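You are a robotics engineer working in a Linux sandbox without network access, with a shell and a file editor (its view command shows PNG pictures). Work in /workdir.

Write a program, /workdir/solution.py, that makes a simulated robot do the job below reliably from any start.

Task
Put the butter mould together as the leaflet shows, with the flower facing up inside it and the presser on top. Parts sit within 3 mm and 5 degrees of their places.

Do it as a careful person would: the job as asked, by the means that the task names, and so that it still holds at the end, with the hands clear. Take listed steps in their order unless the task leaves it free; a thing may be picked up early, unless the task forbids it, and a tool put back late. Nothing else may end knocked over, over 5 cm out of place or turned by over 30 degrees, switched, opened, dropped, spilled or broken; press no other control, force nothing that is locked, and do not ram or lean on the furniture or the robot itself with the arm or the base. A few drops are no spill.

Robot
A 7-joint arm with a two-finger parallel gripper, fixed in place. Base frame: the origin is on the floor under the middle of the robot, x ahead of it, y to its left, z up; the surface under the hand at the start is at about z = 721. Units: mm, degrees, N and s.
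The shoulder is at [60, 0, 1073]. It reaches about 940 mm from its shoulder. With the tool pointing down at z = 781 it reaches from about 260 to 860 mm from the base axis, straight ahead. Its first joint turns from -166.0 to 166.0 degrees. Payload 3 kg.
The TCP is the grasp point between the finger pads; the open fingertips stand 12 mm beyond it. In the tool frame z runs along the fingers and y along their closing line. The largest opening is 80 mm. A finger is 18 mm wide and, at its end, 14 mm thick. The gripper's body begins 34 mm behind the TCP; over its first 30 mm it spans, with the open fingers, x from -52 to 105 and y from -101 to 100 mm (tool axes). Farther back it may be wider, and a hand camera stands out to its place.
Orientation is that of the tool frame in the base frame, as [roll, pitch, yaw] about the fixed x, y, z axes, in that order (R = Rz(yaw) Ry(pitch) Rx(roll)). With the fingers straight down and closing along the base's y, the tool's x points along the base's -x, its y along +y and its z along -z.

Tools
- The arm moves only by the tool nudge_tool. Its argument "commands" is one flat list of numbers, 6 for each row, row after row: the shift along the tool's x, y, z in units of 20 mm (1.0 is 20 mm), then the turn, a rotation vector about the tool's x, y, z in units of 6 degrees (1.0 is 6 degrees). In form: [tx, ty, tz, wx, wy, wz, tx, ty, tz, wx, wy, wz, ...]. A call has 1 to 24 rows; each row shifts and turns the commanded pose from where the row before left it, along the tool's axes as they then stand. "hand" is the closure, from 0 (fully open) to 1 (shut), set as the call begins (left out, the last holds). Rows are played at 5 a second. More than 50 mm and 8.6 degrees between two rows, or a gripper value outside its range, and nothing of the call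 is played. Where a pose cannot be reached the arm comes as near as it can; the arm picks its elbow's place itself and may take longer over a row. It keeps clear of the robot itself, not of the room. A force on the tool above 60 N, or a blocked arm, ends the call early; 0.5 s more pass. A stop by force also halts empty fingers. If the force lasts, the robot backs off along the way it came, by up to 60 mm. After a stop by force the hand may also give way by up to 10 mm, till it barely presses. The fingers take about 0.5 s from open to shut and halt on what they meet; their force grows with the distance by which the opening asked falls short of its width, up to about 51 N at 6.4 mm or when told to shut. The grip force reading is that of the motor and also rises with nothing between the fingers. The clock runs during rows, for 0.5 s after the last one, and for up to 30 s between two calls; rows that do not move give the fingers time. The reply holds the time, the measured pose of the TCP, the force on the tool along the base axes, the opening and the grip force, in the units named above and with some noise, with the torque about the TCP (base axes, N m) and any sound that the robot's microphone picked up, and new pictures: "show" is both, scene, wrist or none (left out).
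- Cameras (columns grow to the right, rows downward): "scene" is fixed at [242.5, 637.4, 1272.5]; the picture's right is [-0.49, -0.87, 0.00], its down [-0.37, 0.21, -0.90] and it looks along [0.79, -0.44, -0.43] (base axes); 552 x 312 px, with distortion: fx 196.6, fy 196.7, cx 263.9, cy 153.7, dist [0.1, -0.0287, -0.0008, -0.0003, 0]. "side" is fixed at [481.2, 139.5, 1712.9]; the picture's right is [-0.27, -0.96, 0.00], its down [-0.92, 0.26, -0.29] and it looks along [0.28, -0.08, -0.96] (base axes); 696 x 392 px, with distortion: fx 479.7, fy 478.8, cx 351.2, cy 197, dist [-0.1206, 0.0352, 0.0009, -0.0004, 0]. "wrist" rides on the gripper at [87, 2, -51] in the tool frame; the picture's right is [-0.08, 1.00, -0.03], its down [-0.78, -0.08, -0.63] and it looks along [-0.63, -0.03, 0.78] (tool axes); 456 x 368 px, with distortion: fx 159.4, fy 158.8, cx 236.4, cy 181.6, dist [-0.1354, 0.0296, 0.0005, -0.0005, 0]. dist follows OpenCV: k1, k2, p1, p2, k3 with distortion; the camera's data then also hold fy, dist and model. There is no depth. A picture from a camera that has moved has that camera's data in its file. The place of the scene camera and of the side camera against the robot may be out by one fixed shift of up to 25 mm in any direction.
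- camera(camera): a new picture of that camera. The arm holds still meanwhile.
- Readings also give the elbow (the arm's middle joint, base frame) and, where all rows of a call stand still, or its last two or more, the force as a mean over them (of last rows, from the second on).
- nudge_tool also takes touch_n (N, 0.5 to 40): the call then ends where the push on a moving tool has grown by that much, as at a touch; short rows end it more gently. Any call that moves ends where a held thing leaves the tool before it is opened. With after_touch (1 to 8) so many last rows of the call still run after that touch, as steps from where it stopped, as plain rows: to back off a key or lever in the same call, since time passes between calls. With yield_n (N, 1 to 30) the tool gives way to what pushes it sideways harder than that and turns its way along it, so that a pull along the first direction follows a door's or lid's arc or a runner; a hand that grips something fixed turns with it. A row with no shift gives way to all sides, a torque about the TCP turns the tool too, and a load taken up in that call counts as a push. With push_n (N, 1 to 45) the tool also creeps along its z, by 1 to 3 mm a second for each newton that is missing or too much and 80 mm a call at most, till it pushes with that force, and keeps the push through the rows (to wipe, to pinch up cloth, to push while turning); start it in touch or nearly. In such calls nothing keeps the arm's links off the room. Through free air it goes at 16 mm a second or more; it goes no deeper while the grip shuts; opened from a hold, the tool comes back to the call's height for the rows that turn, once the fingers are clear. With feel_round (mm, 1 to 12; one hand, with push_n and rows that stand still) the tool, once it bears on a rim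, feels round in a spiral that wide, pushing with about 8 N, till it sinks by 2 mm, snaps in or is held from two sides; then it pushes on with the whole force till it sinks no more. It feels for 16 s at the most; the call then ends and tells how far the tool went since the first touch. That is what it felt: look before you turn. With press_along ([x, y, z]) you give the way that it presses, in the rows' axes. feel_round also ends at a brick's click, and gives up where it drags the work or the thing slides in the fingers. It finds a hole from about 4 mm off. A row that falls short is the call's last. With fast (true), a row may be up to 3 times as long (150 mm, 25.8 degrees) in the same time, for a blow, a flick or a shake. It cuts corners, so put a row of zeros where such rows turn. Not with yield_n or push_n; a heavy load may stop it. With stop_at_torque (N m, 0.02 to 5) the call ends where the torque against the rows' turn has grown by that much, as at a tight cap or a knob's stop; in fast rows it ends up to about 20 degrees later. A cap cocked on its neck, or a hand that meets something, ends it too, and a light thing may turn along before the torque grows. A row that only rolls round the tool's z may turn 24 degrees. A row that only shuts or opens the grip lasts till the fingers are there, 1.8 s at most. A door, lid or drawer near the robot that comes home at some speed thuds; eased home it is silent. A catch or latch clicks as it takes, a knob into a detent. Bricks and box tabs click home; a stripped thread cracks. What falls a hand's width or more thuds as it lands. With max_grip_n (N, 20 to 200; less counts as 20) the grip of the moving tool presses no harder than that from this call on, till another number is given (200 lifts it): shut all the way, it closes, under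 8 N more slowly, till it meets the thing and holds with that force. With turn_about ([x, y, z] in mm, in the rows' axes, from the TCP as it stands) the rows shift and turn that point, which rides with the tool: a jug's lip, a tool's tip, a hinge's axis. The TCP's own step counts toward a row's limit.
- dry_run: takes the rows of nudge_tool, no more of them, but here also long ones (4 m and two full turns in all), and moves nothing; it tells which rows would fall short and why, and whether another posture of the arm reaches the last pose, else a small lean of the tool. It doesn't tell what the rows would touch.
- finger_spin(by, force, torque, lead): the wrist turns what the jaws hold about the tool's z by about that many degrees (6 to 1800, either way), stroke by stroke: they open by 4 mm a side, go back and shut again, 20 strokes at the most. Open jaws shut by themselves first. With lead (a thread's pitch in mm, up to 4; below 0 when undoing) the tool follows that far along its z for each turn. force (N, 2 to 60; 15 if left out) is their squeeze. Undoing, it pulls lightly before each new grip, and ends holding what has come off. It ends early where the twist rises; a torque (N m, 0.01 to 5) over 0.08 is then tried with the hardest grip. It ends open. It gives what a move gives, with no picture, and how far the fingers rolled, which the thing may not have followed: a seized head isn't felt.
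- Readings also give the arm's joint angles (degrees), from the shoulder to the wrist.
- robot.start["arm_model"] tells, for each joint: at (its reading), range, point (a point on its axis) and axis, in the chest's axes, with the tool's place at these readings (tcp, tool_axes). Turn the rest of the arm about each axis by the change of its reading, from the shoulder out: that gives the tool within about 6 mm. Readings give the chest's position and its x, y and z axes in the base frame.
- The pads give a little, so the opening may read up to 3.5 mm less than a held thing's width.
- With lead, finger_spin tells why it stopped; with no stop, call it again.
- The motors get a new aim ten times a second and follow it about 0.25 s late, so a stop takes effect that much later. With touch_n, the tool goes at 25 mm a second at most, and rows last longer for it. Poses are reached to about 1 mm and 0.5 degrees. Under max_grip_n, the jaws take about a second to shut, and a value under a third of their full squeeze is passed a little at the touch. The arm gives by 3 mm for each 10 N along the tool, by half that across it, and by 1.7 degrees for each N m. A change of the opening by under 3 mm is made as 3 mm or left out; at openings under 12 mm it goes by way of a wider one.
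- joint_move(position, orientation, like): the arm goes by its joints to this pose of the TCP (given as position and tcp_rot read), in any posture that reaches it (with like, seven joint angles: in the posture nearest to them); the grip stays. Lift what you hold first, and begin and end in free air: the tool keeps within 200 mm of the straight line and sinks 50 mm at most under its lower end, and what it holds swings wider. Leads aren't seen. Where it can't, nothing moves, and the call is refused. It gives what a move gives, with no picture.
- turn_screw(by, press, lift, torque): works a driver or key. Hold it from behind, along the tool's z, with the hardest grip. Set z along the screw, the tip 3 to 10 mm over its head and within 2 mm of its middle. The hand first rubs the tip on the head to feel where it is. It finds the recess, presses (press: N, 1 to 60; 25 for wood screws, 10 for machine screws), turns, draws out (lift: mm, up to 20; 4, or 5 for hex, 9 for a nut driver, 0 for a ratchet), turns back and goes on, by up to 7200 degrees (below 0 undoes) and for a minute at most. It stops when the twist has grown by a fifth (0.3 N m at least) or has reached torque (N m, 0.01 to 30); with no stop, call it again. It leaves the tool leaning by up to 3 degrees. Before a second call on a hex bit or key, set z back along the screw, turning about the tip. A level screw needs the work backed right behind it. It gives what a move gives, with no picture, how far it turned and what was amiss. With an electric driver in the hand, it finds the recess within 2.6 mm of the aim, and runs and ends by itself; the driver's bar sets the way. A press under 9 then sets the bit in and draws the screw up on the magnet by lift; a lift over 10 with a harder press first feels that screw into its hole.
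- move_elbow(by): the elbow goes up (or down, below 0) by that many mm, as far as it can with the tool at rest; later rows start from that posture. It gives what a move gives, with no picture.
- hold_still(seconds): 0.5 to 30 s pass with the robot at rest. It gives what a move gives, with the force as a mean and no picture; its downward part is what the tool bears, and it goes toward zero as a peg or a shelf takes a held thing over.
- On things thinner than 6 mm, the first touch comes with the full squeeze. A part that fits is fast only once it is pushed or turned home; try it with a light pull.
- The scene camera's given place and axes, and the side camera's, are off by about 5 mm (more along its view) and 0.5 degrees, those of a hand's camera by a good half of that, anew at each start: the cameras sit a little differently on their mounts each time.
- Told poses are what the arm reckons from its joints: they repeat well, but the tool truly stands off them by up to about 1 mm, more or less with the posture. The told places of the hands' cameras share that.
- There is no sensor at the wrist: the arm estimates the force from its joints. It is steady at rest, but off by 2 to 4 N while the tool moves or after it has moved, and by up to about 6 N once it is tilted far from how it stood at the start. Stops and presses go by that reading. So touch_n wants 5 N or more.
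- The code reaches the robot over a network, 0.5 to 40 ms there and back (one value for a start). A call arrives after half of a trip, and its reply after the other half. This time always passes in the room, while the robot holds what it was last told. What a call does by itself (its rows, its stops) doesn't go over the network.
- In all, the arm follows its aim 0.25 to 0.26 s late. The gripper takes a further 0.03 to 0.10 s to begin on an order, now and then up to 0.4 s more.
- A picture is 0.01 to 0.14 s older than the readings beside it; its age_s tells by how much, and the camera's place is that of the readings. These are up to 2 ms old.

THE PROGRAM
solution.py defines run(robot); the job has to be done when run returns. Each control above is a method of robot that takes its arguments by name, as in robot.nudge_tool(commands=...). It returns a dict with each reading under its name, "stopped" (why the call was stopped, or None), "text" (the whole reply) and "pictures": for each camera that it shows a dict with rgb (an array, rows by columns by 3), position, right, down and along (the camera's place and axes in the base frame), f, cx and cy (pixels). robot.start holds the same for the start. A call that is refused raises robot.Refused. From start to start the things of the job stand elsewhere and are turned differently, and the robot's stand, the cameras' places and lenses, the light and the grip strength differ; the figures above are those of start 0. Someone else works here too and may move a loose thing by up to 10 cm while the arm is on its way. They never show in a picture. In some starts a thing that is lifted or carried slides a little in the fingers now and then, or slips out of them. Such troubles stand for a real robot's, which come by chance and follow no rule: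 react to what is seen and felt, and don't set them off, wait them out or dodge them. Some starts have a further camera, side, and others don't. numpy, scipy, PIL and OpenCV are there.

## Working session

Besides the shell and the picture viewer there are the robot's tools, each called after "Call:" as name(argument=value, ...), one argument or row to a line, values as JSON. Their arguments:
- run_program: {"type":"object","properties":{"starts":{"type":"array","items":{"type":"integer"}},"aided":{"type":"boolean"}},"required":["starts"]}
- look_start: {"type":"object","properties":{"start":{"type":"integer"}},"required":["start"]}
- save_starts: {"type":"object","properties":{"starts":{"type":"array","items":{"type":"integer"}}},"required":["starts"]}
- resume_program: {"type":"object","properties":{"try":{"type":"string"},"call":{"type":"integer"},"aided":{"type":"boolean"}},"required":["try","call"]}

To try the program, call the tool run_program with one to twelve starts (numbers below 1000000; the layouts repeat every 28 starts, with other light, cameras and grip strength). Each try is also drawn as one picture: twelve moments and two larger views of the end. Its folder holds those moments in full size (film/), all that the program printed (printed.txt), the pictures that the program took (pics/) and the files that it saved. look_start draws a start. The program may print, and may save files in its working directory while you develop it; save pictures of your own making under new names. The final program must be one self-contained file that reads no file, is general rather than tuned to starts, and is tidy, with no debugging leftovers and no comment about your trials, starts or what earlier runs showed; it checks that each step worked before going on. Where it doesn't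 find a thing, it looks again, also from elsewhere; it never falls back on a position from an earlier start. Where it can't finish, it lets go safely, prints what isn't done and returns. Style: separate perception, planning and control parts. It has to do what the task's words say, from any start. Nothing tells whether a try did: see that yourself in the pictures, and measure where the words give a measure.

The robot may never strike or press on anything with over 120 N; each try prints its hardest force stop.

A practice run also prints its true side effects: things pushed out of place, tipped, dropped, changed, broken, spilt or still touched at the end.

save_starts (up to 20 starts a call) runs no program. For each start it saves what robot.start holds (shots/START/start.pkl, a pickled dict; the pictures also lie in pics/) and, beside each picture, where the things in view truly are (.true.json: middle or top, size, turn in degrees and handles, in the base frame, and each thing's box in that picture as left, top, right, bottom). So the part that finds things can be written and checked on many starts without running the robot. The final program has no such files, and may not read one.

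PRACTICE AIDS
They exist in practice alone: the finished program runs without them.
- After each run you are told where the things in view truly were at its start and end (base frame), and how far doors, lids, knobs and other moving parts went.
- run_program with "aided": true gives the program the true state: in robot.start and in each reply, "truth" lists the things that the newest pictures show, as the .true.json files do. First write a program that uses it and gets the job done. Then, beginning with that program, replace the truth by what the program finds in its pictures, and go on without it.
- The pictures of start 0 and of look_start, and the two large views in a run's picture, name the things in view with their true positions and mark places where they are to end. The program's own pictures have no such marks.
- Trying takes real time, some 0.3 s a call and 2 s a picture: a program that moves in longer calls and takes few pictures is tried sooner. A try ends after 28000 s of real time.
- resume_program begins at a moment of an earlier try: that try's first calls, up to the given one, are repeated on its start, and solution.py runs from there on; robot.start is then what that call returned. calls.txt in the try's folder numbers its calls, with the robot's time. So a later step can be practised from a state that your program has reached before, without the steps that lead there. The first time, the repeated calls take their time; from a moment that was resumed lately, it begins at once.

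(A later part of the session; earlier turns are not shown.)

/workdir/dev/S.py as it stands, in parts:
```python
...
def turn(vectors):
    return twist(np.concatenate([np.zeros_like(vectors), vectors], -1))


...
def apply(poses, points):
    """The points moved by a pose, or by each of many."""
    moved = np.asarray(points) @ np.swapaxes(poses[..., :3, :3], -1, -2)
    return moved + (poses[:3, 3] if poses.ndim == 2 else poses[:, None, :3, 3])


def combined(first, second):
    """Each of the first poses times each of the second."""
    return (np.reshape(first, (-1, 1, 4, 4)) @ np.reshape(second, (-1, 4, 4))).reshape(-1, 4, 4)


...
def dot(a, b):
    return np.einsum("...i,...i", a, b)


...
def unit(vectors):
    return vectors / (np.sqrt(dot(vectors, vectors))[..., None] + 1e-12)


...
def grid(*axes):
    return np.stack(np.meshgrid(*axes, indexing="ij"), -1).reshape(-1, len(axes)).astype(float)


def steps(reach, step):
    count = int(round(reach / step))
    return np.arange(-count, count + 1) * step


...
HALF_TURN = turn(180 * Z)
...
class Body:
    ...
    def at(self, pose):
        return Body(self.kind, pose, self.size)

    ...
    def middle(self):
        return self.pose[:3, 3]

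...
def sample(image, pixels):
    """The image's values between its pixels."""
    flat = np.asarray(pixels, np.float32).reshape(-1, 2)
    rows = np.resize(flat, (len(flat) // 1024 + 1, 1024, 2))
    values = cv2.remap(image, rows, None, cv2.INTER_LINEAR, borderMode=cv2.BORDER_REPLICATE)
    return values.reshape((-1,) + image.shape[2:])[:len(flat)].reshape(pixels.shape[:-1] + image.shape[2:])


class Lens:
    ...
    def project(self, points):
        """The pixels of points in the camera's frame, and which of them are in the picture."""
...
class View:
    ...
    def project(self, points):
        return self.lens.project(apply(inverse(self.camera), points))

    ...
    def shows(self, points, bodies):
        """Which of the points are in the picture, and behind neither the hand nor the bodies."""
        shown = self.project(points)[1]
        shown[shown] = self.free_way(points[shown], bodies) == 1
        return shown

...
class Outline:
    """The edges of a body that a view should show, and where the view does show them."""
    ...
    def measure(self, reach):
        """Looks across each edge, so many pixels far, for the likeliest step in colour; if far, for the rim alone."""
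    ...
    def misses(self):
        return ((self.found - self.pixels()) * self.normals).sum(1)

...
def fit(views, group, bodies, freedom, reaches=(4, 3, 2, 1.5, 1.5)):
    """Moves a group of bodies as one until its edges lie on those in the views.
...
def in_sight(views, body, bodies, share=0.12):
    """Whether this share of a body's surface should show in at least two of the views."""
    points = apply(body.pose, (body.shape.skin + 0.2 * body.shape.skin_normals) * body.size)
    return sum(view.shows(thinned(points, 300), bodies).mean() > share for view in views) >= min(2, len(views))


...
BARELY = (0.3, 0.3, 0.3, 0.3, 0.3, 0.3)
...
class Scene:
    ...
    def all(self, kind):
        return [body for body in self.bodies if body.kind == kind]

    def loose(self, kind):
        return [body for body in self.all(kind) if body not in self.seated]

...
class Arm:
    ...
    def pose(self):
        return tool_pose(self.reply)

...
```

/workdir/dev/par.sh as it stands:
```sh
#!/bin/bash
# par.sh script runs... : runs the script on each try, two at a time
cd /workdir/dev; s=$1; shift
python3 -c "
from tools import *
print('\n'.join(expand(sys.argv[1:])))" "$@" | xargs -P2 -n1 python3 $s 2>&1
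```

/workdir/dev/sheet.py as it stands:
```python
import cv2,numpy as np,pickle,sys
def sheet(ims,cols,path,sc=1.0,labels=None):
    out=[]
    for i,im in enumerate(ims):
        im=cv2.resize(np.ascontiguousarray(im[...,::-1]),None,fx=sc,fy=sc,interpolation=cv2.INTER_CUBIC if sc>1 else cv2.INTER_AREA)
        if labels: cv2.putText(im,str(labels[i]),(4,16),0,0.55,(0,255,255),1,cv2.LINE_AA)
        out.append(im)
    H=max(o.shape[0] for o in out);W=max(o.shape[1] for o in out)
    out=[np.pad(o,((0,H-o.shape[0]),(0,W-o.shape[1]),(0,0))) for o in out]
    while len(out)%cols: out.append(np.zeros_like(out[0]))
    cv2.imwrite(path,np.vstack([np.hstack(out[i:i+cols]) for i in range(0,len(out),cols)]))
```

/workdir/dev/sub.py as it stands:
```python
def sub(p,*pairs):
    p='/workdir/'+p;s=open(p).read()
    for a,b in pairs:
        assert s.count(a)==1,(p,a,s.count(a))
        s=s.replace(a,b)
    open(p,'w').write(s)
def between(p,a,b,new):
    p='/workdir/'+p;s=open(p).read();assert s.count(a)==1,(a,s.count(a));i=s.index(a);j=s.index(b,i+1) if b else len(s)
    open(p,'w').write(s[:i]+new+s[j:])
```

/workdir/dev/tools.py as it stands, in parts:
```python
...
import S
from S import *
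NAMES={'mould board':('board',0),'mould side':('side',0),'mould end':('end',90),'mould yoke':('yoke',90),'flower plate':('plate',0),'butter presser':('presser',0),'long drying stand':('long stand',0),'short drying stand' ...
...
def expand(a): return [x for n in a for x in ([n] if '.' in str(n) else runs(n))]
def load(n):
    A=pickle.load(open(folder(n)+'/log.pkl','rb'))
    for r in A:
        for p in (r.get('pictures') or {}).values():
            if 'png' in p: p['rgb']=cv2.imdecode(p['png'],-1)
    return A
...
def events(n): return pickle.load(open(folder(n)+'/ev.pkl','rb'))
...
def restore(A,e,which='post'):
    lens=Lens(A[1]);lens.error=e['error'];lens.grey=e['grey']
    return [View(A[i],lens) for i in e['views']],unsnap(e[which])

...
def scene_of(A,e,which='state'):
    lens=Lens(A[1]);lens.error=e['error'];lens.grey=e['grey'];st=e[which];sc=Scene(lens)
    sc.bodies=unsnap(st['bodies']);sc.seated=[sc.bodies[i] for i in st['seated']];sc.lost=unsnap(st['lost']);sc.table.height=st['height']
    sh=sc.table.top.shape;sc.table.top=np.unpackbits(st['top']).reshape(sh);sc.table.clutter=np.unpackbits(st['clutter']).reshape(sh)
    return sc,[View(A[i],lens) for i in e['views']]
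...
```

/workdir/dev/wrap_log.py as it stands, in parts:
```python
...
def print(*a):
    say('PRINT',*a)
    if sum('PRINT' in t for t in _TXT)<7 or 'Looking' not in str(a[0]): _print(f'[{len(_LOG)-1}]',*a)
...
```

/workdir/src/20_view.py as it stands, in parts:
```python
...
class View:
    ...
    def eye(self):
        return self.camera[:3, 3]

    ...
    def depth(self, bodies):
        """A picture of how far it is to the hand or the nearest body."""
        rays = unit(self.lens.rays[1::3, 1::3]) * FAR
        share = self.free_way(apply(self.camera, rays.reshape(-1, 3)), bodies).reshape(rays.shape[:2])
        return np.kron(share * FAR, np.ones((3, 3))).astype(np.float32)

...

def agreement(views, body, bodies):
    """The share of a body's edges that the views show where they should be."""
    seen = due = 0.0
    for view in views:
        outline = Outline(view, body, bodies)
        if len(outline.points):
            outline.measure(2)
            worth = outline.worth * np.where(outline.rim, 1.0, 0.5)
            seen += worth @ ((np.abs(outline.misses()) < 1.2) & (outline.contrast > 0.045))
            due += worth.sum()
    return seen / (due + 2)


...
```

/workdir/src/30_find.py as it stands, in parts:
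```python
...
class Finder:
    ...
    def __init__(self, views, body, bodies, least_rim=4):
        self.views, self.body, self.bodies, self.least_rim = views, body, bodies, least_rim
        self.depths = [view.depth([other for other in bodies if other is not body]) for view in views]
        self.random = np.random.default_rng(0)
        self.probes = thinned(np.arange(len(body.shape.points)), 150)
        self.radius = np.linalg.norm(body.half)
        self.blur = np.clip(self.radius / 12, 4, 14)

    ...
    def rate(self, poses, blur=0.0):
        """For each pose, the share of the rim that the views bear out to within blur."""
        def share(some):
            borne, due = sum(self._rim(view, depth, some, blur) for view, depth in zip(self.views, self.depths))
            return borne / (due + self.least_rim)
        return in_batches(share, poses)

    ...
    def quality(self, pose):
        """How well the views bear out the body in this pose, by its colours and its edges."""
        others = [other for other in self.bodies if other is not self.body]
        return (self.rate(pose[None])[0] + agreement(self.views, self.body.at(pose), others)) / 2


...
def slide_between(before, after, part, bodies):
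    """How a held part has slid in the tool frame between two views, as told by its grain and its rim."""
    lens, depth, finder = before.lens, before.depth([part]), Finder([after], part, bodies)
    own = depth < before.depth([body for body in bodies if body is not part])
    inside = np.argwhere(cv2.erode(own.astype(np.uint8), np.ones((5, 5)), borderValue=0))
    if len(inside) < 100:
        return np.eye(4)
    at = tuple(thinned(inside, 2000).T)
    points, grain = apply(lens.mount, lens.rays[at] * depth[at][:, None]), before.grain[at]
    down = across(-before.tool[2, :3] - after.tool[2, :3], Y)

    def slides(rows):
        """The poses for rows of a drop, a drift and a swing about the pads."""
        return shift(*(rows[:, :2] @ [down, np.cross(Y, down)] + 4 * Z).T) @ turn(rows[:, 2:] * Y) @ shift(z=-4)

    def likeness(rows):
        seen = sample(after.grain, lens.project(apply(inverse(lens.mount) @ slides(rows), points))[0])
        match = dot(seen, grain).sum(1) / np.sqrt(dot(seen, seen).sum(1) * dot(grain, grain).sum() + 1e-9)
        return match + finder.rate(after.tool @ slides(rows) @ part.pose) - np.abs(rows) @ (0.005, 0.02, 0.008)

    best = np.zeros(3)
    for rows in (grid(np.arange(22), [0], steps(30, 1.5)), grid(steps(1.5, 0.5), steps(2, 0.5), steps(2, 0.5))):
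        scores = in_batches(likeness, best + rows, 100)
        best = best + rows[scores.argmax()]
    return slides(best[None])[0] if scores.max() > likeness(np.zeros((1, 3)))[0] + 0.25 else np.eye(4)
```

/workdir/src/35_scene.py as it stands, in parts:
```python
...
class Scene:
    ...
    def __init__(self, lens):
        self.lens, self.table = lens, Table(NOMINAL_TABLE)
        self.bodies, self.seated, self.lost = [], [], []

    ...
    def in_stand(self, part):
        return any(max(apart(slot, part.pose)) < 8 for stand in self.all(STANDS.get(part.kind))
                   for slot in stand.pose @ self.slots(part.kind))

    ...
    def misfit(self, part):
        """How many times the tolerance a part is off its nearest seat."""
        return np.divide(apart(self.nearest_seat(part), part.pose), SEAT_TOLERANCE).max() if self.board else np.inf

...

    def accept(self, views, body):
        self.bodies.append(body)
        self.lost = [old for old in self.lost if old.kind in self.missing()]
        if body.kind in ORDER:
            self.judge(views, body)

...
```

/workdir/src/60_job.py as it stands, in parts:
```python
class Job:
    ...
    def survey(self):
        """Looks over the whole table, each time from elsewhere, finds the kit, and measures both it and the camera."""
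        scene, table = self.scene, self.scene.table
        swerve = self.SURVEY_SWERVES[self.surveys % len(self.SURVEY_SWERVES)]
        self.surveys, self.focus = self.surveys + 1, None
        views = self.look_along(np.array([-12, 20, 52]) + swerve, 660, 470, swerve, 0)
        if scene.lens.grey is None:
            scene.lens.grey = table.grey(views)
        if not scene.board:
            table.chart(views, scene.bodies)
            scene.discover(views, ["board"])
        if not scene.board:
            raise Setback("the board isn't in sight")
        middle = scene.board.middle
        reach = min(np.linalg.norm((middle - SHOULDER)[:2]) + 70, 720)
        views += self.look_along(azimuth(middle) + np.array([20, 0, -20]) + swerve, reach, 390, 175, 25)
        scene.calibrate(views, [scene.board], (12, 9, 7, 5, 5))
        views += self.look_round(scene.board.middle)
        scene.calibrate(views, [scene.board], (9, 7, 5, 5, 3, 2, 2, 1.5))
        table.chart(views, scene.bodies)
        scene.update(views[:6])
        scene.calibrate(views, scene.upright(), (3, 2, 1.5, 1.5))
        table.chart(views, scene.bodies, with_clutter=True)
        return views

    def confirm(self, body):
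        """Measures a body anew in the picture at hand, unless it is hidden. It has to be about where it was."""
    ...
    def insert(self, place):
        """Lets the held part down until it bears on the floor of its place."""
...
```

```bash
cd /workdir/dev && cat > fl.py <<'E'
from tools import *
def flower(views,plate,bodies):
    flat=grid(steps(44,2),steps(20,2));inner=(np.abs(flat)<(34,8)).all(1);outer=(np.abs(flat)>(41,17)).any(1)
    P=apply(plate.pose,np.c_[flat,np.full(len(flat),8.2)]*plate.size);out=[]
    for v in views:
        c=unit(v.eye-plate.middle)@plate.pose[:3,2]
        sh=v.shows(P,bodies+[plate])
        if c>0.3 and sh[inner].mean()>0.5 and sh[outer].mean()>0.3:
            t=sample(v.tones,v.project(P)[0]);d=t[sh&outer].mean(0)-t[sh&inner].mean(0);out.append([d[0],-d[1]-d[2]])
    return np.array(out).reshape(-1,2)
def edge_ev(views,body,bodies):
    seen=due=0
    for view in views:
        o=Outline(view,body,bodies)
        if len(o.points):
            o.measure(2);w=o.worth;seen+=w@((np.abs(o.misses())<1.2)&(o.contrast>0.045));due+=w.sum()
    return seen,due
FL=turn(180*np.array([0*X,X,Y,Z]))
for n in expand(sys.argv[1:]):
    A,E=load(n),events(n)
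    for e in E:
        if e['what'] not in('survey','update') or 'state' not in e or len(e['views'])==6: continue
        sc,V=scene_of(A,e)
        for p in sc.all('plate'):
            if p.held: continue
            o=[b for b in sc.bodies if b is not p];a,b=flower(V,p,o),flower(V,p.at(p.pose@FL[1]),o)
            if len(a)+len(b): print(n,e['call'],'plate',p.pose[2,:3].round(1),*a.T,'|',*b.T)
E
timeout 560 ./par.sh fl.py 9 10 11 12 | cut -c1-200
```

```text
9.6 11 plate [0. 0. 1.] [0.2  0.22 0.23 0.25 0.24 0.22 0.27 0.23 0.28] [0.25 0.23 0.25 0.27 0.26 0.25 0.26 0.26 0.28] | [] []
9.6 16 plate [0. 0. 1.] [0.28 0.3  0.27 0.27] [0.24 0.25 0.22 0.2 ] | [] []
9.6 21 plate [0. 0. 1.] [0.27 0.28 0.31 0.28] [0.21 0.23 0.26 0.24] | [] []
9.6 26 plate [0. 0. 1.] [0.28 0.31 0.28 0.27] [0.24 0.26 0.23 0.21] | [] []
9.6 31 plate [0. 0. 1.] [0.27 0.28 0.3  0.28] [0.2  0.23 0.25 0.24] | [] []
9.6 36 plate [0. 0. 1.] [0.28 0.3  0.28 0.27] [0.24 0.26 0.23 0.2 ] | [] []
9.6 41 plate [0. 0. 1.] [0.26 0.28 0.32 0.28] [0.2  0.22 0.26 0.24] | [] []
9.6 46 plate [0. 0. 1.] [0.28 0.31 0.28 0.26] [0.25 0.26 0.23 0.2 ] | [] []
9.6 51 plate [0. 0. 1.] [0.27 0.28 0.31 0.28] [0.2  0.22 0.26 0.24] | [] []
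9.6 56 plate [0. 0. 1.] [0.28 0.31 0.28 0.27] [0.23 0.25 0.23 0.2 ] | [] []
9.6 61 plate [0. 0. 1.] [0.26 0.28 0.3  0.28] [0.2  0.23 0.26 0.24] | [] []
9.6 66 plate [0. 0. 1.] [0.28 0.3  0.28 0.27] [0.24 0.25 0.23 0.2 ] | [] []
9.6 71 plate [0. 0. 1.] [0.27 0.28 0.3  0.28] [0.2  0.23 0.25 0.24] | [] []
9.6 76 plate [0. 0. 1.] [0.28 0.3  0.28 0.27] [0.24 0.25 0.23 0.21] | [] []
9.6 81 plate [0. 0. 1.] [0.27 0.28 0.31 0.28] [0.2  0.23 0.26 0.24] | [] []
9.6 86 plate [0. 0. 1.] [0.28 0.3  0.28 0.27] [0.24 0.25 0.24 0.21] | [] []
9.6 91 plate [0. 0. 1.] [0.27 0.29 0.31 0.28] [0.21 0.24 0.26 0.24] | [] []
9.6 96 plate [0. 0. 1.] [0.28 0.3  0.28 0.27] [0.24 0.25 0.23 0.21] | [] []
9.6 101 plate [0. 0. 1.] [0.27 0.28 0.31 0.28] [0.2  0.23 0.26 0.24] | [] []
9.6 106 plate [0. 0. 1.] [0.28 0.31 0.28 0.26] [0.24 0.26 0.23 0.2 ] | [] []
9.6 111 plate [0. 0. 1.] [0.27 0.28 0.31 0.28] [0.2  0.23 0.26 0.24] | [] []
9.6 116 plate [0. 0. 1.] [0.28 0.3  0.28 0.26] [0.24 0.26 0.23 0.2 ] | [] []
9.6 121 plate [0. 0. 1.] [0.26 0.28 0.3  0.28] [0.19 0.23 0.25 0.24] | [] []
9.6 126 plate [0. 0. 1.] [0.28 0.3  0.28 0.26] [0.24 0.25 0.23 0.2 ] | [] []
9.6 131 plate [0. 0. 1.] [0.27 0.28 0.31 0.28] [0.2  0.24 0.26 0.24] | [] []
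9.6 136 plate [0. 0. 1.] [0.28 0.31 0.28 0.26] [0.23 0.26 0.23 0.2 ] | [] []
9.6 141 plate [0. 0. 1.] [0.26 0.28 0.31 0.28] [0.2  0.23 0.26 0.24] | [] []
9.6 146 plate [0. 0. 1.] [0.28 0.3  0.28 0.27] [0.24 0.26 0.23 0.2 ] | [] []
9.6 151 plate [0. 0. 1.] [0.27 0.28 0.31 0.27] [0.21 0.23 0.26 0.24] | [] []
9.6 156 plate [0. 0. 1.] [0.28 0.31 0.28 0.27] [0.24 0.26 0.22 0.21] | [] []
9.6 161 plate [0. 0. 1.] [0.27 0.28 0.31 0.28] [0.21 0.23 0.26 0.25] | [] []
9.6 166 plate [0. 0. 1.] [0.28 0.31 0.27 0.27] [0.24 0.26 0.22 0.21] | [] []
9.6 171 plate [0. 0. 1.] [0.27 0.28 0.31 0.28] [0.21 0.22 0.26 0.24] | [] []
9.6 176 plate [0. 0. 1.] [0.28 0.31 0.28 0.27] [0.24 0.26 0.23 0.21] | [] []
9.6 181 plate [0. 0. 1.] [0.27 0.28 0.3  0.28] [0.21 0.22 0.26 0.24] | [] []
9.6 186 plate [0. 0. 1.] [0.28 0.31 0.28 0.26] [0.24 0.26 0.23 0.21] | [] []
9.6 191 plate [0. 0. 1.] [0.26 0.28 0.3  0.28] [0.2  0.22 0.25 0.24] | [] []
9.6 196 plate [0. 0. 1.] [0.28 0.3  0.28 0.28] [0.24 0.26 0.22 0.21] | [] []
9.6 201 plate [0. 0. 1.] [0.27 0.28 0.31 0.28] [0.21 0.22 0.25 0.24] | [] []
9.2 11 plate [ 0. -0.  1.] [0.15 0.18 0.16 0.22 0.21 0.2  0.27 0.2  0.25] [0.24 0.26 0.28 0.25 0.19 0.25 0.24 0.26 0.22] | [] []
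9.2 16 plate [ 0. -0.  1.] [0.26 0.23 0.23 0.26] [0.18 0.17 0.18 0.14] | [] []
9.2 21 plate [ 0. -0.  1.] [0.26 0.24 0.22 0.26] [0.14 0.18 0.16 0.18] | [] []
9.2 26 plate [ 0. -0.  1.] [0.25 0.23 0.24 0.27] [0.18 0.17 0.19 0.14] | [] []
9.2 31 plate [ 0. -0.  1.] [0.27 0.23 0.22 0.25] [0.14 0.18 0.17 0.18] | [] []
9.2 36 plate [ 0. -0.  1.] [0.26 0.22 0.24 0.27] [0.18 0.17 0.18 0.14] | [] []
9.2 41 plate [-0. -0.  1.] [0.27 0.24 0.23 0.25] [0.15 0.18 0.17 0.18] | [] []
9.2 46 plate [-0. -0.  1.] [0.25 0.22 0.24 0.27] [0.17 0.17 0.18 0.14] | [] []
9.2 51 plate [ 0. -0.  1.] [0.27 0.23 0.22 0.25] [0.14 0.18 0.17 0.17] | [] []
9.2 56 plate [ 0. -0.  1.] [0.26 0.22 0.24 0.27] [0.18 0.17 0.18 0.14] | [] []
9.2 61 plate [ 0. -0.  1.] [0.27 0.23 0.22 0.26] [0.14 0.18 0.16 0.18] | [] []
9.2 66 plate [ 0. -0.  1.] [0.26 0.22 0.23 0.27] [0.18 0.17 0.18 0.13] | [] []
9.2 71 plate [ 0. -0.  1.] [0.27 0.24 0.22 0.25] [0.14 0.18 0.17 0.17] | [] []
9.2 76 plate [ 0. -0.  1.] [0.25 0.22 0.24 0.27] [0.18 0.17 0.18 0.14] | [] []
9.2 81 plate [ 0. -0.  1.] [0.27 0.24 0.22 0.25] [0.14 0.18 0.17 0.17] | [] []
9.2 86 plate [ 0. -0.  1.] [0.25 0.22 0.24 0.27] [0.18 0.18 0.18 0.14] | [] []
9.2 91 plate [ 0. -0.  1.] [0.27 0.24 0.22 0.26] [0.14 0.18 0.17 0.18] | [] []
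9.2 96 plate [ 0. -0.  1.] [0.25 0.22 0.24 0.27] [0.18 0.17 0.18 0.14] | [] []
9.2 101 plate [ 0. -0.  1.] [0.27 0.24 0.22 0.25] [0.14 0.18 0.17 0.17] | [] []
9.2 106 plate [ 0. -0.  1.] [0.25 0.22 0.24 0.27] [0.18 0.17 0.18 0.14] | [] []
9.2 111 plate [ 0. -0.  1.] [0.27 0.24 0.22 0.25] [0.14 0.18 0.17 0.18] | [] []
9.2 116 plate [ 0. -0.  1.] [0.26 0.22 0.24 0.27] [0.18 0.17 0.18 0.14] | [] []
9.2 121 plate [ 0. -0.  1.] [0.27 0.23 0.22 0.25] [0.14 0.18 0.17 0.18] | [] []
9.2 126 plate [ 0. -0.  1.] [0.25 0.22 0.24 0.27] [0.17 0.17 0.18 0.14] | [] []
9.2 131 plate [ 0. -0.  1.] [0.27 0.24 0.22 0.25] [0.14 0.18 0.17 0.17] | [] []
9.2 136 plate [ 0. -0.  1.] [0.25 0.23 0.23 0.27] [0.18 0.17 0.18 0.14] | [] []
9.2 141 plate [ 0. -0.  1.] [0.26 0.24 0.22 0.25] [0.14 0.18 0.17 0.18] | [] []
9.2 146 plate [ 0. -0.  1.] [0.25 0.21 0.24 0.27] [0.17 0.16 0.18 0.14] | [] []
9.2 151 plate [ 0. -0.  1.] [0.27 0.23 0.22 0.25] [0.14 0.18 0.18 0.17] | [] []
9.2 156 plate [ 0. -0.  1.] [0.26 0.22 0.24 0.27] [0.18 0.17 0.18 0.14] | [] []
9.2 161 plate [ 0. -0.  1.] [0.27 0.24 0.22 0.25] [0.14 0.18 0.17 0.17] | [] []
9.2 166 plate [ 0. -0.  1.] [0.25 0.22 0.24 0.27] [0.18 0.17 0.18 0.14] | [] []
9.2 171 plate [ 0. -0.  1.] [0.27 0.24 0.22 0.25] [0.14 0.18 0.17 0.18] | [] []
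9.2 176 plate [ 0. -0.  1.] [0.25 0.22 0.24 0.26] [0.17 0.16 0.19 0.14] | [] []
9.2 181 plate [ 0. -0.  1.] [0.26 0.24 0.23 0.25] [0.13 0.19 0.17 0.17] | [] []
9.2 186 plate [ 0. -0.  1.] [0.25 0.23 0.23 0.27] [0.18 0.17 0.18 0.14] | [] []
9.2 191 plate [ 0. -0.  1.] [0.26 0.23 0.22 0.25] [0.14 0.18 0.17 0.18] | [] []
9.2 196 plate [ 0. -0.  1.] [0.25 0.22 0.23 0.27] [0.18 0.17 0.18 0.14] | [] []
9.2 201 plate [ 0. -0.  1.] [0.27 0.24 0.22 0.25] [0.14 0.18 0.17 0.17] | [] []
10.2 11 plate [ 0. -0.  1.] [0.18 0.15 0.16 0.23 0.21 0.21 0.27 0.18 0.25] [0.24 0.24 0.28 0.26 0.2  0.24 0.25 0.24 0.22] | [] []
10.6 11 plate [0. 0. 1.] [0.2  0.25 0.21 0.25 0.24 0.22 0.26 0.23 0.27] [0.25 0.25 0.24 0.27 0.27 0.25 0.27 0.26 0.27] | [] []
10.6 24 plate [-0. -0.  1.] [0.29 0.27 0.32 0.25] [0.23 0.23 0.28 0.22] | [] []
10.9 12 plate [-0. -0.  1.] [0.15 0.14 0.18 0.16 0.15] [0.25 0.18 0.24 0.25 0.25] | [] []
10.10 11 plate [0. 0. 1.] [0.23 0.22 0.16 0.23 0.2  0.16 0.23 0.19 0.28] [0.32 0.34 0.32 0.35 0.31 0.32 0.34 0.33 0.35] | [] []
9.15 11 plate [0. 0. 1.] [0.2  0.21 0.21 0.22 0.22 0.23 0.25 0.25 0.25] [0.2  0.2  0.23 0.2  0.19 0.22 0.23 0.25 0.23] | [] []
9.15 126 plate [0. 0. 1.] [-0.05 -0.03 -0.19 -0.12] [0.07 0.1  0.1  0.08] | [] []
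9.15 140 plate [0. 0. 1.] [-0.23 -0.06 -0.  ] [0.05 0.07 0.14] | [] []
9.15 155 plate [0. 0. 1.] [-0.14 -0.02] [0.06 0.11] | [] []
9.15 160 plate [-0.   0.1  1. ] [ 0.21 -0.11  0.11 -0.14] [0.08 0.06 0.01 0.01] | [] []
9.15 169 plate [-0.   0.1  1. ] [-0.13  0.1  -0.08  0.24] [0.02 0.03 0.07 0.07] | [] []
9.15 179 plate [-0.1  0.1  1. ] [-0.11  0.12 -0.06  0.25] [0.02 0.02 0.06 0.08] | [] []
9.15 191 plate [-0.   0.2  1. ] [-0.17  0.1   0.06  0.27] [0.05 0.07 0.07 0.04] | [] []
9.15 201 plate [-0.   0.1  1. ] [-0.17  0.11  0.03  0.28] [0.04 0.07 0.06 0.07] | [] []
9.15 207 plate [ 0.  -0.1 -1. ] [] [] | [-0.17  0.11 -0.02  0.25] [0.03 0.07 0.06 0.08]
9.15 212 plate [ 0.  -0.1  1. ] [ 0.27 -0.06  0.11 -0.13] [0.09 0.06 0.02 0.02] | [] []
9.15 221 plate [ 0.  -0.1  1. ] [-0.12  0.11 -0.05  0.28] [0.02 0.01 0.06 0.08] | [] []
9.15 229 plate [ 0.  -0.1  1. ] [-0.13  0.11 -0.06  0.26] [0.03 0.03 0.06 0.09] | [] []
9.15 239 plate [-0.   0.1  1. ] [-0.18  0.11  0.04  0.28] [0.04 0.07 0.06 0.07] | [] []
9.15 249 plate [ 0.  -0.1  1. ] [-0.14  0.1  -0.05  0.25] [0.02 0.03 0.06 0.08] | [] []
9.15 259 plate [ 0.  -0.1  1. ] [-0.13  0.11 -0.06  0.27] [0.02 0.04 0.06 0.09] | [] []
9.15 268 plate [0.  0.1 1. ] [-0.17  0.1   0.04  0.27] [0.05 0.08 0.06 0.06] | [] []
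9.15 278 plate [ 0.  -0.1  1. ] [-0.14  0.11 -0.06  0.22] [0.02 0.03 0.06 0.07] | [] []
9.15 287 plate [ 0.  -0.1  1. ] [-0.14  0.09 -0.05  0.23] [0.02 0.01 0.06 0.08] | [] []
9.15 297 plate [0.  0.1 1. ] [-0.15  0.1  -0.06  0.26] [0.03 0.03 0.06 0.09] | [] []
9.15 307 plate [-0.   0.1  1. ] [-0.13  0.1  -0.06  0.24] [0.02 0.03 0.06 0.08] | [] []
9.15 317 plate [-0.   0.1  1. ] [-0.13  0.09 -0.07  0.24] [0.02 0.02 0.06 0.08] | [] []
9.15 323 plate [-0.   0.1  1. ] [-0.15  0.13 -0.05  0.24] [0.03 0.03 0.06 0.08] | [] []
9.15 333 plate [-0.   0.1  1. ] [-0.14  0.1  -0.07  0.25] [0.02 0.02 0.06 0.08] | [] []
9.15 342 plate [-0.   0.1  1. ] [-0.13  0.13 -0.05  0.25] [0.02 0.02 0.06 0.08] | [] []
9.15 352 plate [-0.   0.1  1. ] [-0.14  0.1  -0.06  0.25] [0.02 0.04 0.06 0.09] | [] []
9.15 362 plate [-0.   0.1  1. ] [-0.13  0.1  -0.03  0.25] [0.02 0.04 0.06 0.08] | [] []
9.15 369 plate [-0.  -0.1  1. ] [-0.18  0.12  0.03  0.28] [0.04 0.07 0.06 0.07] | [] []
9.15 379 plate [0. 0. 1.] [-0.15  0.13 -0.02  0.26] [0.03 0.06 0.05 0.08] | [] []
9.15 389 plate [ 0.1 -0.1  1. ] [-0.13  0.12 -0.06  0.24] [0.02 0.03 0.06 0.08] | [] []
9.15 399 plate [ 0.  -0.2  1. ] [-0.11  0.13 -0.03  0.26] [0.01 0.   0.06 0.08] | [] []
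9.15 409 plate [-0.   0.1  1. ] [-0.13  0.11 -0.06  0.26] [0.02 0.04 0.06 0.08] | [] []
10.12 11 plate [-0.  0.  1.] [0.15 0.14 0.16 0.2  0.19 0.19 0.22 0.25] [0.18 0.18 0.21 0.17 0.16 0.2  0.17 0.17] | [] []
10.12 124 plate [-0.  0.  1.] [-0.31 -0.19 -0.22 -0.38] [ 0.06  0.05  0.07 -0.  ] | [] []
10.15 11 plate [-0. -0.  1.] [0.23 0.21 0.21 0.23 0.21 0.22 0.27 0.24 0.26] [0.23 0.21 0.22 0.21 0.18 0.21 0.22 0.25 0.22] | [] []
11.20 11 plate [-0. -0.  1.] [0.2  0.2  0.18 0.19 0.21 0.23 0.23 0.22] [0.17 0.23 0.22 0.18 0.17 0.19 0.19 0.18] | [] []
11.20 25 plate [0. 0. 1.] [0.23 0.22 0.22 0.22] [0.18 0.15 0.17 0.14] | [] []
11.20 102 plate [0. 0. 1.] [-0.08 -0.06 -0.23 -0.18] [0.09 0.12 0.13 0.11] | [] []
11.20 110 plate [0. 0. 1.] [-0.14 -0.11 -0.07 -0.17] [0.08 0.13 0.15 0.13] | [] []
11.20 285 plate [0. 0. 1.] [-0.09 -0.15 -0.26 -0.16] [0.08 0.07 0.11 0.09] | [] []
11.21 11 plate [-0.  1.  0.] [-0.18 -0.14 -0.11] [-0.07 -0.06  0.01] | [] []
11.21 16 plate [ 0.3  0.6 -0.7] [] [] | [0.3] [0.2]
11.21 23 plate [0. 0. 1.] [0.2  0.23 0.29 0.22] [0.18 0.2  0.29 0.18] | [] []
11.21 38 plate [0. 1. 0.] [] [] | [0.16] [0.02]
11.21 51 plate [-0. -0.  1.] [0.06] [0.23] | [] []
11.21 59 plate [-0.  0.  1.] [0.25 0.26 0.25 0.21] [0.2  0.21 0.23 0.18] | [] []
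11.21 81 plate [ 0. -0.  1.] [0.21 0.22 0.19] [0.19 0.23 0.21] | [] []
11.21 127 plate [-0.  0.  1.] [ 0.23  0.13  0.08  0.03  0.11  0.32 -0.01] [0.15 0.1  0.12 0.06 0.15 0.26 0.11] | [] []
11.21 137 plate [-0.  0.  1.] [ 0.29  0.14  0.12 -0.    0.12  0.29  0.  ] [0.13 0.14 0.08 0.04 0.13 0.25 0.11] | [] []
11.21 143 plate [-0.  0.  1.] [ 0.29  0.11 -0.04] [0.19 0.16 0.05] | [] []
11.21 148 plate [-0.  0.  1.] [-0.04  0.13  0.29] [0.05 0.15 0.19] | [] []
11.21 153 plate [-0.  0.  1.] [ 0.27  0.12 -0.02] [0.2  0.15 0.06] | [] []
11.21 158 plate [0. 0. 1.] [-0.03  0.11  0.28] [0.06 0.17 0.2 ] | [] []
11.21 163 plate [0. 0. 1.] [ 0.27  0.13 -0.04] [0.19 0.15 0.05] | [] []
11.21 168 plate [0. 0. 1.] [-0.03  0.14  0.29] [0.06 0.15 0.19] | [] []
11.21 173 plate [0. 0. 1.] [ 0.27  0.12 -0.04] [0.19 0.17 0.05] | [] []
11.21 178 plate [0. 0. 1.] [-0.04  0.11  0.27] [0.05 0.16 0.19] | [] []
11.21 183 plate [0. 0. 1.] [ 0.28  0.13 -0.02] [0.19 0.15 0.05] | [] []
11.21 188 plate [0. 0. 1.] [-0.02  0.15  0.3 ] [0.05 0.15 0.19] | [] []
11.21 193 plate [0. 0. 1.] [ 0.3   0.13 -0.03] [0.2  0.16 0.06] | [] []
11.21 198 plate [0. 0. 1.] [-0.03  0.13  0.27] [0.06 0.15 0.19] | [] []
11.21 203 plate [0. 0. 1.] [ 0.28  0.14 -0.04] [0.19 0.15 0.05] | [] []
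11.22 11 plate [-0. -0.  1.] [0.23 0.23 0.25 0.22 0.23 0.22 0.27 0.22 0.27] [0.21 0.23 0.26 0.25 0.21 0.22 0.23 0.24 0.24] | [] []
11.22 25 plate [ 0. -0.  1.] [0.29 0.28 0.28 0.29] [0.17 0.23 0.22 0.22] | [] []
11.22 101 plate [0. 0. 1.] [-0.18 -0.03 -0.1  -0.18] [0.05 0.12 0.07 0.07] | [] []
11.22 152 plate [0. 0. 1.] [-0.12 -0.06 -0.1  -0.19] [0.06 0.09 0.07 0.08] | [] []
12.21 11 plate [-0.  0.  1.] [0.16 0.18 0.21 0.19 0.2  0.17 0.24] [0.23 0.28 0.24 0.31 0.23 0.25 0.28] | [] []
12.25 11 plate [ 0. -0.  1.] [0.19 0.19 0.22 0.22 0.17] [0.25 0.23 0.18 0.25 0.3 ] | [] []
12.25 26 plate [ 0. -0.  1.] [0.28 0.15] [0.18 0.25] | [] []
12.25 73 plate [ 0. -0.  1.] [0.16] [0.28] | [] []
11.24 11 plate [-0. -0.  1.] [0.2  0.21 0.2  0.19 0.22 0.19 0.24 0.2  0.22] [0.18 0.17 0.19 0.17 0.16 0.2  0.15 0.18 0.16] | [] []
11.24 25 plate [ 0. -0.  1.] [0.25 0.26 0.27 0.27] [0.15 0.13 0.15 0.15] | [] []
11.24 56 plate [ 0. -0.  1.] [0.16] [0.08] | [] []
11.24 68 plate [ 0. -0.  1.] [0.29] [0.07] | [] []
11.24 81 plate [ 0. -0.  1.] [0.29] [0.08] | [] []
```

```bash
cd /workdir/dev && sed -i 's/^for n in expand(sys.argv\[1:\]):/for n in expand(sys.argv[1:]) if __name__=="__main__" else []:/' fl.py && cat > fl2.py <<'E'
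from fl import *
n='12.25';A,E=load(n),events(n)
for e in E:
    if e['what']=='track' and e['views'][0]>104:
        V,B=restore(A,e);p=B[e['group'][0]]
        if p.kind=='plate':
            o=[b for b in B if b is not p];print(e['views'],p.pose[2,:3].round(1),*flower(V,p,o).T,'|',*flower(V,p.at(p.pose@FL[1]),o).T)
for n in expand(['10','11.24','12']):
    A,E=load(n),events(n)
    for e in E:
        if e['what'] not in('survey','update') or 'state' not in e or len(e['views'])==6: continue
        sc,V=scene_of(A,e)
        if e['what']=='survey': V=V[:6]
        for p in sc.loose('side'):
            if p.held or not in_sight(V,p,sc.bodies): continue
            o=[b for b in sc.bodies if b is not p];r=[]
            for F in FL:
                q=p.at(p.pose@F);fit(V,[q],o,BARELY);r.append(edge_ev(V,q,o))
            r=np.array(r);print(n,e['call'],p.pose[2,:3].round(),(r@(1,-.5)-r[0]@(1,-.5)).round(),(r@(1,-.3)-r[0]@(1,-.3)).round(),(r[:,0]/r[:,1]).round(2),r[0,1].round())
E
python3 fl2.py | sed 's/\. / /g;s/  */ /g'
```

```text
[106] [ 0 0 -1.] [] [] | [0.28] [0.2]
[108] [ 0 0 -1.] [] [] | [] []
[117] [ 1 -0 -0.] [] [] | [] []
[120] [ 1 -0 -0.] [] [] | [] []
[122] [ 1 -0 0.] [] [] | [] []
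[139] [ 1 -0 0.] [] [] | [] []
[141] [ 1 -0 0.] [] [] | [] []
[143] [ 1 -0 0.] [] [] | [] []
10.2 11 [-0 0 1.] [ 0 -64 -23 -41.] [ -0 -58 -27 -31.] [0.96 0.77 0.93 0.81] 377.0
10.2 11 [0 0 1.] [ 0 -60 -16 -40.] [ 0 -71 -17 -49.] [0.93 0.83 0.89 0.87] 416.0
10.6 11 [-0 0 1.] [ 0 -59 -18 -41.] [ 0 -54 -19 -36.] [0.97 0.78 0.93 0.83] 340.0
10.6 11 [0 0 1.] [ 0 -49 -16 -29.] [ 0 -55 -17 -34.] [0.93 0.83 0.89 0.87] 361.0
10.6 24 [0 0 1.] [ 0 -141 -50 -91.] [ -0 -174 -59 -115.] [0.97 0.84 0.92 0.9 ] 664.0
10.6 24 [0 0 1.] [ 0 -108 -27 -80.] [ 0 -84 -31 -52.] [0.96 0.59 0.91 0.64] 316.0
10.9 12 [0 0 1.] [ 0 -56 -20 -35.] [ -0 -73 -23 -48.] [0.91 0.85 0.88 0.89] 436.0
10.9 12 [-0 0 1.] [ 0 -75 -28 -48.] [ 0 -71 -35 -37.] [0.94 0.69 0.9 0.75] 323.0
10.10 11 [0 0 1.] [ 0 -70 -23 -45.] [ 0 -65 -27 -36.] [0.97 0.75 0.93 0.8 ] 348.0
10.10 11 [0 0 1.] [ 0 -52 -14 -35.] [ -0 -66 -16 -46.] [0.93 0.88 0.91 0.91] 466.0
10.12 11 [-0 0 1.] [ 0 -74 -26 -44.] [ 0 -86 -31 -51.] [0.94 0.82 0.9 0.87] 455.0
10.12 11 [-0 0 1.] [ 0 -73 -27 -44.] [ 0 -69 -33 -34.] [0.96 0.76 0.93 0.81] 395.0
10.15 11 [-0 0 1.] [ 0 -75 -22 -51.] [ 0 -88 -25 -61.] [0.96 0.84 0.92 0.89] 443.0
10.15 11 [0 0 1.] [ 0 -69 -27 -43.] [ 0 -64 -33 -33.] [0.97 0.76 0.93 0.81] 367.0
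11.24 11 [-0 0 1.] [ 0 -63 -19 -40.] [ 0 -72 -20 -47.] [0.92 0.8 0.88 0.86] 400.0
11.24 11 [-0 0 1.] [ 0 -48 -14 -34.] [ 0 -44 -15 -28.] [0.93 0.74 0.89 0.78] 278.0
11.24 25 [-0 0 1.] [ 0 -107 -35 -74.] [ 0 -137 -40 -99.] [0.96 0.84 0.9 0.91] 497.0
11.24 25 [-0 -0 1.] [ 0 -121 -51 -71.] [ 0 -152 -63 -89.] [0.96 0.82 0.91 0.9 ] 502.0
11.24 56 [-0 0 1.] [ 0 -112 -46 -66.] [ 0 -105 -53 -52.] [0.95 0.73 0.89 0.79] 555.0
11.24 68 [-0 0 1.] [ 0 -81 -36 -41.] [ 0 -80 -39 -36.] [0.95 0.78 0.88 0.85] 508.0
11.24 81 [ 0 -0 1.] [ 0 -78 -34 -40.] [ 0 -76 -40 -30.] [0.95 0.79 0.91 0.84] 529.0
12.21 11 [ 0 -0 1.] [ 0 -107 -37 -69.] [ 0 -97 -42 -55.] [0.95 0.67 0.88 0.74] 415.0
12.21 11 [-0 0 1.] [ 0 -62 -18 -47.] [ -0 -82 -22 -62.] [0.89 0.84 0.87 0.85] 540.0
12.21 49 [-0 1 0.] [ 0 -217 -113 -109.] [ 0 -274 -110 -168.] [0.91 0.77 0.79 0.93] 1000.0
12.25 11 [0 0 1.] [ 0 -46 -12 -34.] [ 0 -62 -14 -48.] [0.91 0.88 0.89 0.89] 461.0
12.25 11 [0 0 1.] [ 0 -71 -23 -49.] [ 0 -63 -28 -38.] [0.95 0.73 0.91 0.78] 375.0
12.25 49 [0 1 0.] [ 0 -190 -84 -104.] [ 0 -232 -83 -147.] [0.97 0.82 0.86 0.97] 786.0
12.25 73 [-0 -1 0.] [ 0 -201 -90 -110.] [ 0 -159 -91 -68.] [0.87 0.54 0.73 0.65] 622.0
12.25 97 [-0 -1 0.] [ 0 -184 -84 -99.] [ 0 -144 -77 -66.] [0.83 0.48 0.66 0.6 ] 509.0
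12.25 130 [-0 1 -0.] [ 0 -132 -66 -67.] [ 0 -153 -62 -93.] [0.86 0.66 0.74 0.82] 555.0
12.25 151 [-0 1 -0.] [ 0 -127 -62 -67.] [ 0 -146 -56 -92.] [0.89 0.68 0.76 0.85] 534.0
```

```bash
cd /workdir && python3 - <<'E'
import sys;sys.path.insert(0,'dev')
from sub import *
sub('src/20_view.py',
('''def agreement(views, body, bodies):
    """The share of a body's edges that the views show where they should be."""''','''def edges_seen(views, body, bodies):
    """How much of a body's edges the views show where they should be, and how much is due in all."""'''),
("    return seen / (due + 2)\n","    return seen, due\n"))
sub('src/30_find.py',
('''        others = [other for other in self.bodies if other is not self.body]
        return (self.rate(pose[None])[0] + agreement(self.views, self.body.at(pose), others)) / 2''',
'''        seen, due = edges_seen(self.views, self.body.at(pose), self.others)
        return (self.rate(pose[None])[0] + seen / (due + 2)) / 2'''),
('''        self.views, self.body, self.bodies, self.least_rim = views, body, bodies, least_rim
        self.depths = [view.depth([other for other in bodies if other is not body]) for view in views]''',
'''        self.views, self.body, self.least_rim = views, body, least_rim
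        self.others = [other for other in bodies if other is not body]
        self.depths = [view.depth(self.others) for view in views]'''),
("before.depth([body for body in bodies if body is not part])","before.depth(finder.others)"))
open('src/30_find.py','a').write('''

def on_face(views, body, others, points, normal):
    """For each view that looks onto a face of a body: which of these points on it are shown, and their tones."""
    points, normal = apply(body.pose, points * body.size), body.pose[:3, :3] @ normal
    for view in views:
        if unit(view.eye - body.middle) @ normal > 0.3:
            yield view.shows(points, others), sample(view.tones, view.project(points)[0])


def flower_sign(views, plate, others):
    """Above 0 if the views show the dark flower on the plate's top, below 0 if they show plain wood there."""
    points = grid(steps(44, 2), steps(20, 2), [8.2])
    inner, outer = (np.abs(points[:, :2]) < (34, 8)).all(1), (np.abs(points[:, :2]) > (41, 17)).any(1)
    return sum((tones[shown & outer].mean(0) - tones[shown & inner].mean(0)) @ (1, -1, -1) - 0.17
               for shown, tones in on_face(views, plate, others, points, Z) if min(shown[inner].mean(), shown[outer].mean()) > 0.4)


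def marking(views, end, others):
    """The pattern of the wood that runs through an end from face to face, as a vector of length 1."""
    ticks = steps(22.5, 1.5)
    points = grid(ticks, [0], ticks)
    x, _, z = points.T
    shading, pattern = np.column_stack([x ** 0, x, z, x * x, x * z, z * z]), np.zeros(len(points))
    for normal in (Y, -Y):
        for shown, tones in on_face(views, end, others, points + 5.2 * normal, normal):
            shown = cv2.erode(shown.reshape(len(ticks), -1).astype(np.uint8), np.ones((7, 7))).ravel() > 0
            if shown.mean() > 0.2:
                tint = tones @ (-0.3, 0.5, 1)
                tint -= shading @ np.linalg.lstsq(shading[shown], tint[shown], rcond=None)[0]
                pattern += shown * np.clip(tint / (tint[shown].std() + 1e-6), -2.5, 2.5)
    return unit(pattern)
''')
sub('src/35_scene.py',
("self.bodies, self.seated, self.lost = [], [], []","self.bodies, self.seated, self.lost, self.markings = [], [], [], []"),
('''    def accept(self, views, body):
        self.bodies.append(body)
''','''    def note_markings(self, views):
        """An end's outline hardly tells top from foot, so its wood is learnt while it stands as it was set out."""
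        self.markings = self.markings or [marking(views, end, self.bodies) for end in self.all("end") if self.in_stand(end)]

    def facing(self, views, part):
        """Of the poses that give a part about the same outline, the one that its flower, edges or wood bear out."""
        quarters = combined(turn(np.outer([0, 90, 180, 270], Y)), [np.eye(4), HALF_TURN])
        ways = [part.at(pose) for pose in part.pose @ (quarters if part.kind == "end" else quarters[[0, 1, 4, 5]])]
        if part.kind == "plate":
            merits = [flower_sign(views, way, self.bodies) for way in ways]
        elif part.kind == "side":
            merits = [np.dot(edges_seen(views, way, self.bodies), (1, -0.5)) for way in ways]
        else:
            merits = [max([0.35] + [marking(views, way, self.bodies) @ known for known in self.markings]) for way in ways]
        return ways[np.argmax(np.round(merits, 3))].pose

    def accept(self, views, body):
        if body.kind in ("plate", "side", "end") and self.misfit(body) > 1:
            body.pose = self.facing(views, body)
        self.bodies.append(body)
'''))
sub('src/60_job.py',
('''with_clutter=True)
        return views
''','''with_clutter=True)
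        scene.note_markings(views)
        return views
'''))
E
cd dev; sed -i 's/^from S import \*/from S import *\ndef agreement(*a):\n    s,d=edges_seen(*a);return s\/(d+2)/' tools.py; cat > fp2.py <<'E'
from tools import *
Q=combined(turn(np.outer([0, 90, 180, 270], Y)), [np.eye(4), HALF_TURN])
for n in expand(sys.argv[1:]):
    A,E=load(n),events(n);e=[e for e in E if e['what']=='survey'][0];sc,V=scene_of(A,e)
    sc.note_markings(V);c=0
    for e in E:
        if e['what']!='update' or len(e['views'])!=4: continue
        s2,V2=scene_of(A,e)
        for b in s2.loose('end'):
            if b.held or not in_sight(V2,b,s2.bodies) or c>7: continue
            o=[o for o in s2.bodies if o is not b];c+=1
            print(n,e['call'],b.middle.round(),b.pose[2,:3].round(1),np.array([max(marking(V2,b.at(b.pose@T),o)@m for m in sc.markings) for T in Q]))
E
./par.sh fp2.py 10.6 11.20 11.22 11.24 12 | sed 's/\. / /g;s/  */ /g'
```

```text
10.6 24 [816 215 762.] [0 0 1.] [ 0.44 0.11 0.1 0.31 -0.07 0.16 0.23 -0.02]
11.22 25 [775 -55 753.] [ 0 -0 1.] [0.8 0.21 0.17 0.35 0.06 0.1 0.16 0.12]
11.22 25 [ 793 -112 753.] [0 0 1.] [ 0.87 0.04 0.01 0.07 0.12 0.13 -0.04 0.13]
12.21 26 [415 335 733.] [-0 1 0.] [ 0.44 -0 0.18 0.24 0.27 0.09 -0.07 0.34]
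12.25 26 [374 350 730.] [ 0 1 -0.] [-0.03 0.18 0.15 0.09 0.81 0.17 0.09 0.36]
12.25 73 [457 353 730.] [ 0 1 -0.] [0.55 0.12 0.11 0.2 0 0.12 0.2 0.05]
12.25 97 [457 354 730.] [ 0 1 -0.] [ 0.79 0.17 0.08 0.32 -0.02 0.19 0.15 0.12]
12.25 97 [288 381 730.] [-0 1 0.] [ 0.18 0.24 0.06 0.17 -0.07 0.74 0.2 -0.04]
11.24 25 [738 -39 746.] [-0 0 1.] [0.88 0.12 0.07 0.39 0.08 0.13 0.08 0.09]
11.24 106 [768 -48 748.] [ 0.5 0.8 -0.2] [-0.08 0.14 0.16 0.08 0.55 0.11 0 0.28]
11.24 106 [773 -89 746.] [-0 -0.2 -1 ] [ 0.18 0.2 0.04 -0 0.65 0.01 0.19 -0.16]
11.24 116 [768 -49 749.] [ 0.4 0.9 -0.3] [-0.04 0.21 0.16 0.08 0.77 0.13 0.06 0.34]
11.24 116 [773 -89 746.] [-0 -0.2 -1 ] [ 0.13 0.28 0.02 0.03 0.72 -0.11 0.27 -0.09]
11.24 126 [768 -49 748.] [ 0.4 0.9 -0.3] [-0.06 0.22 0.16 0.08 0.78 0.11 0.05 0.37]
11.24 126 [773 -89 746.] [-0 -0.2 -1 ] [ 0.16 0.28 0.09 -0.05 0.77 0.04 0.22 0.02]
11.24 136 [768 -49 748.] [ 0.4 0.8 -0.3] [-0.08 0.17 0.16 0.06 0.73 0.1 0.02 0.35]
```

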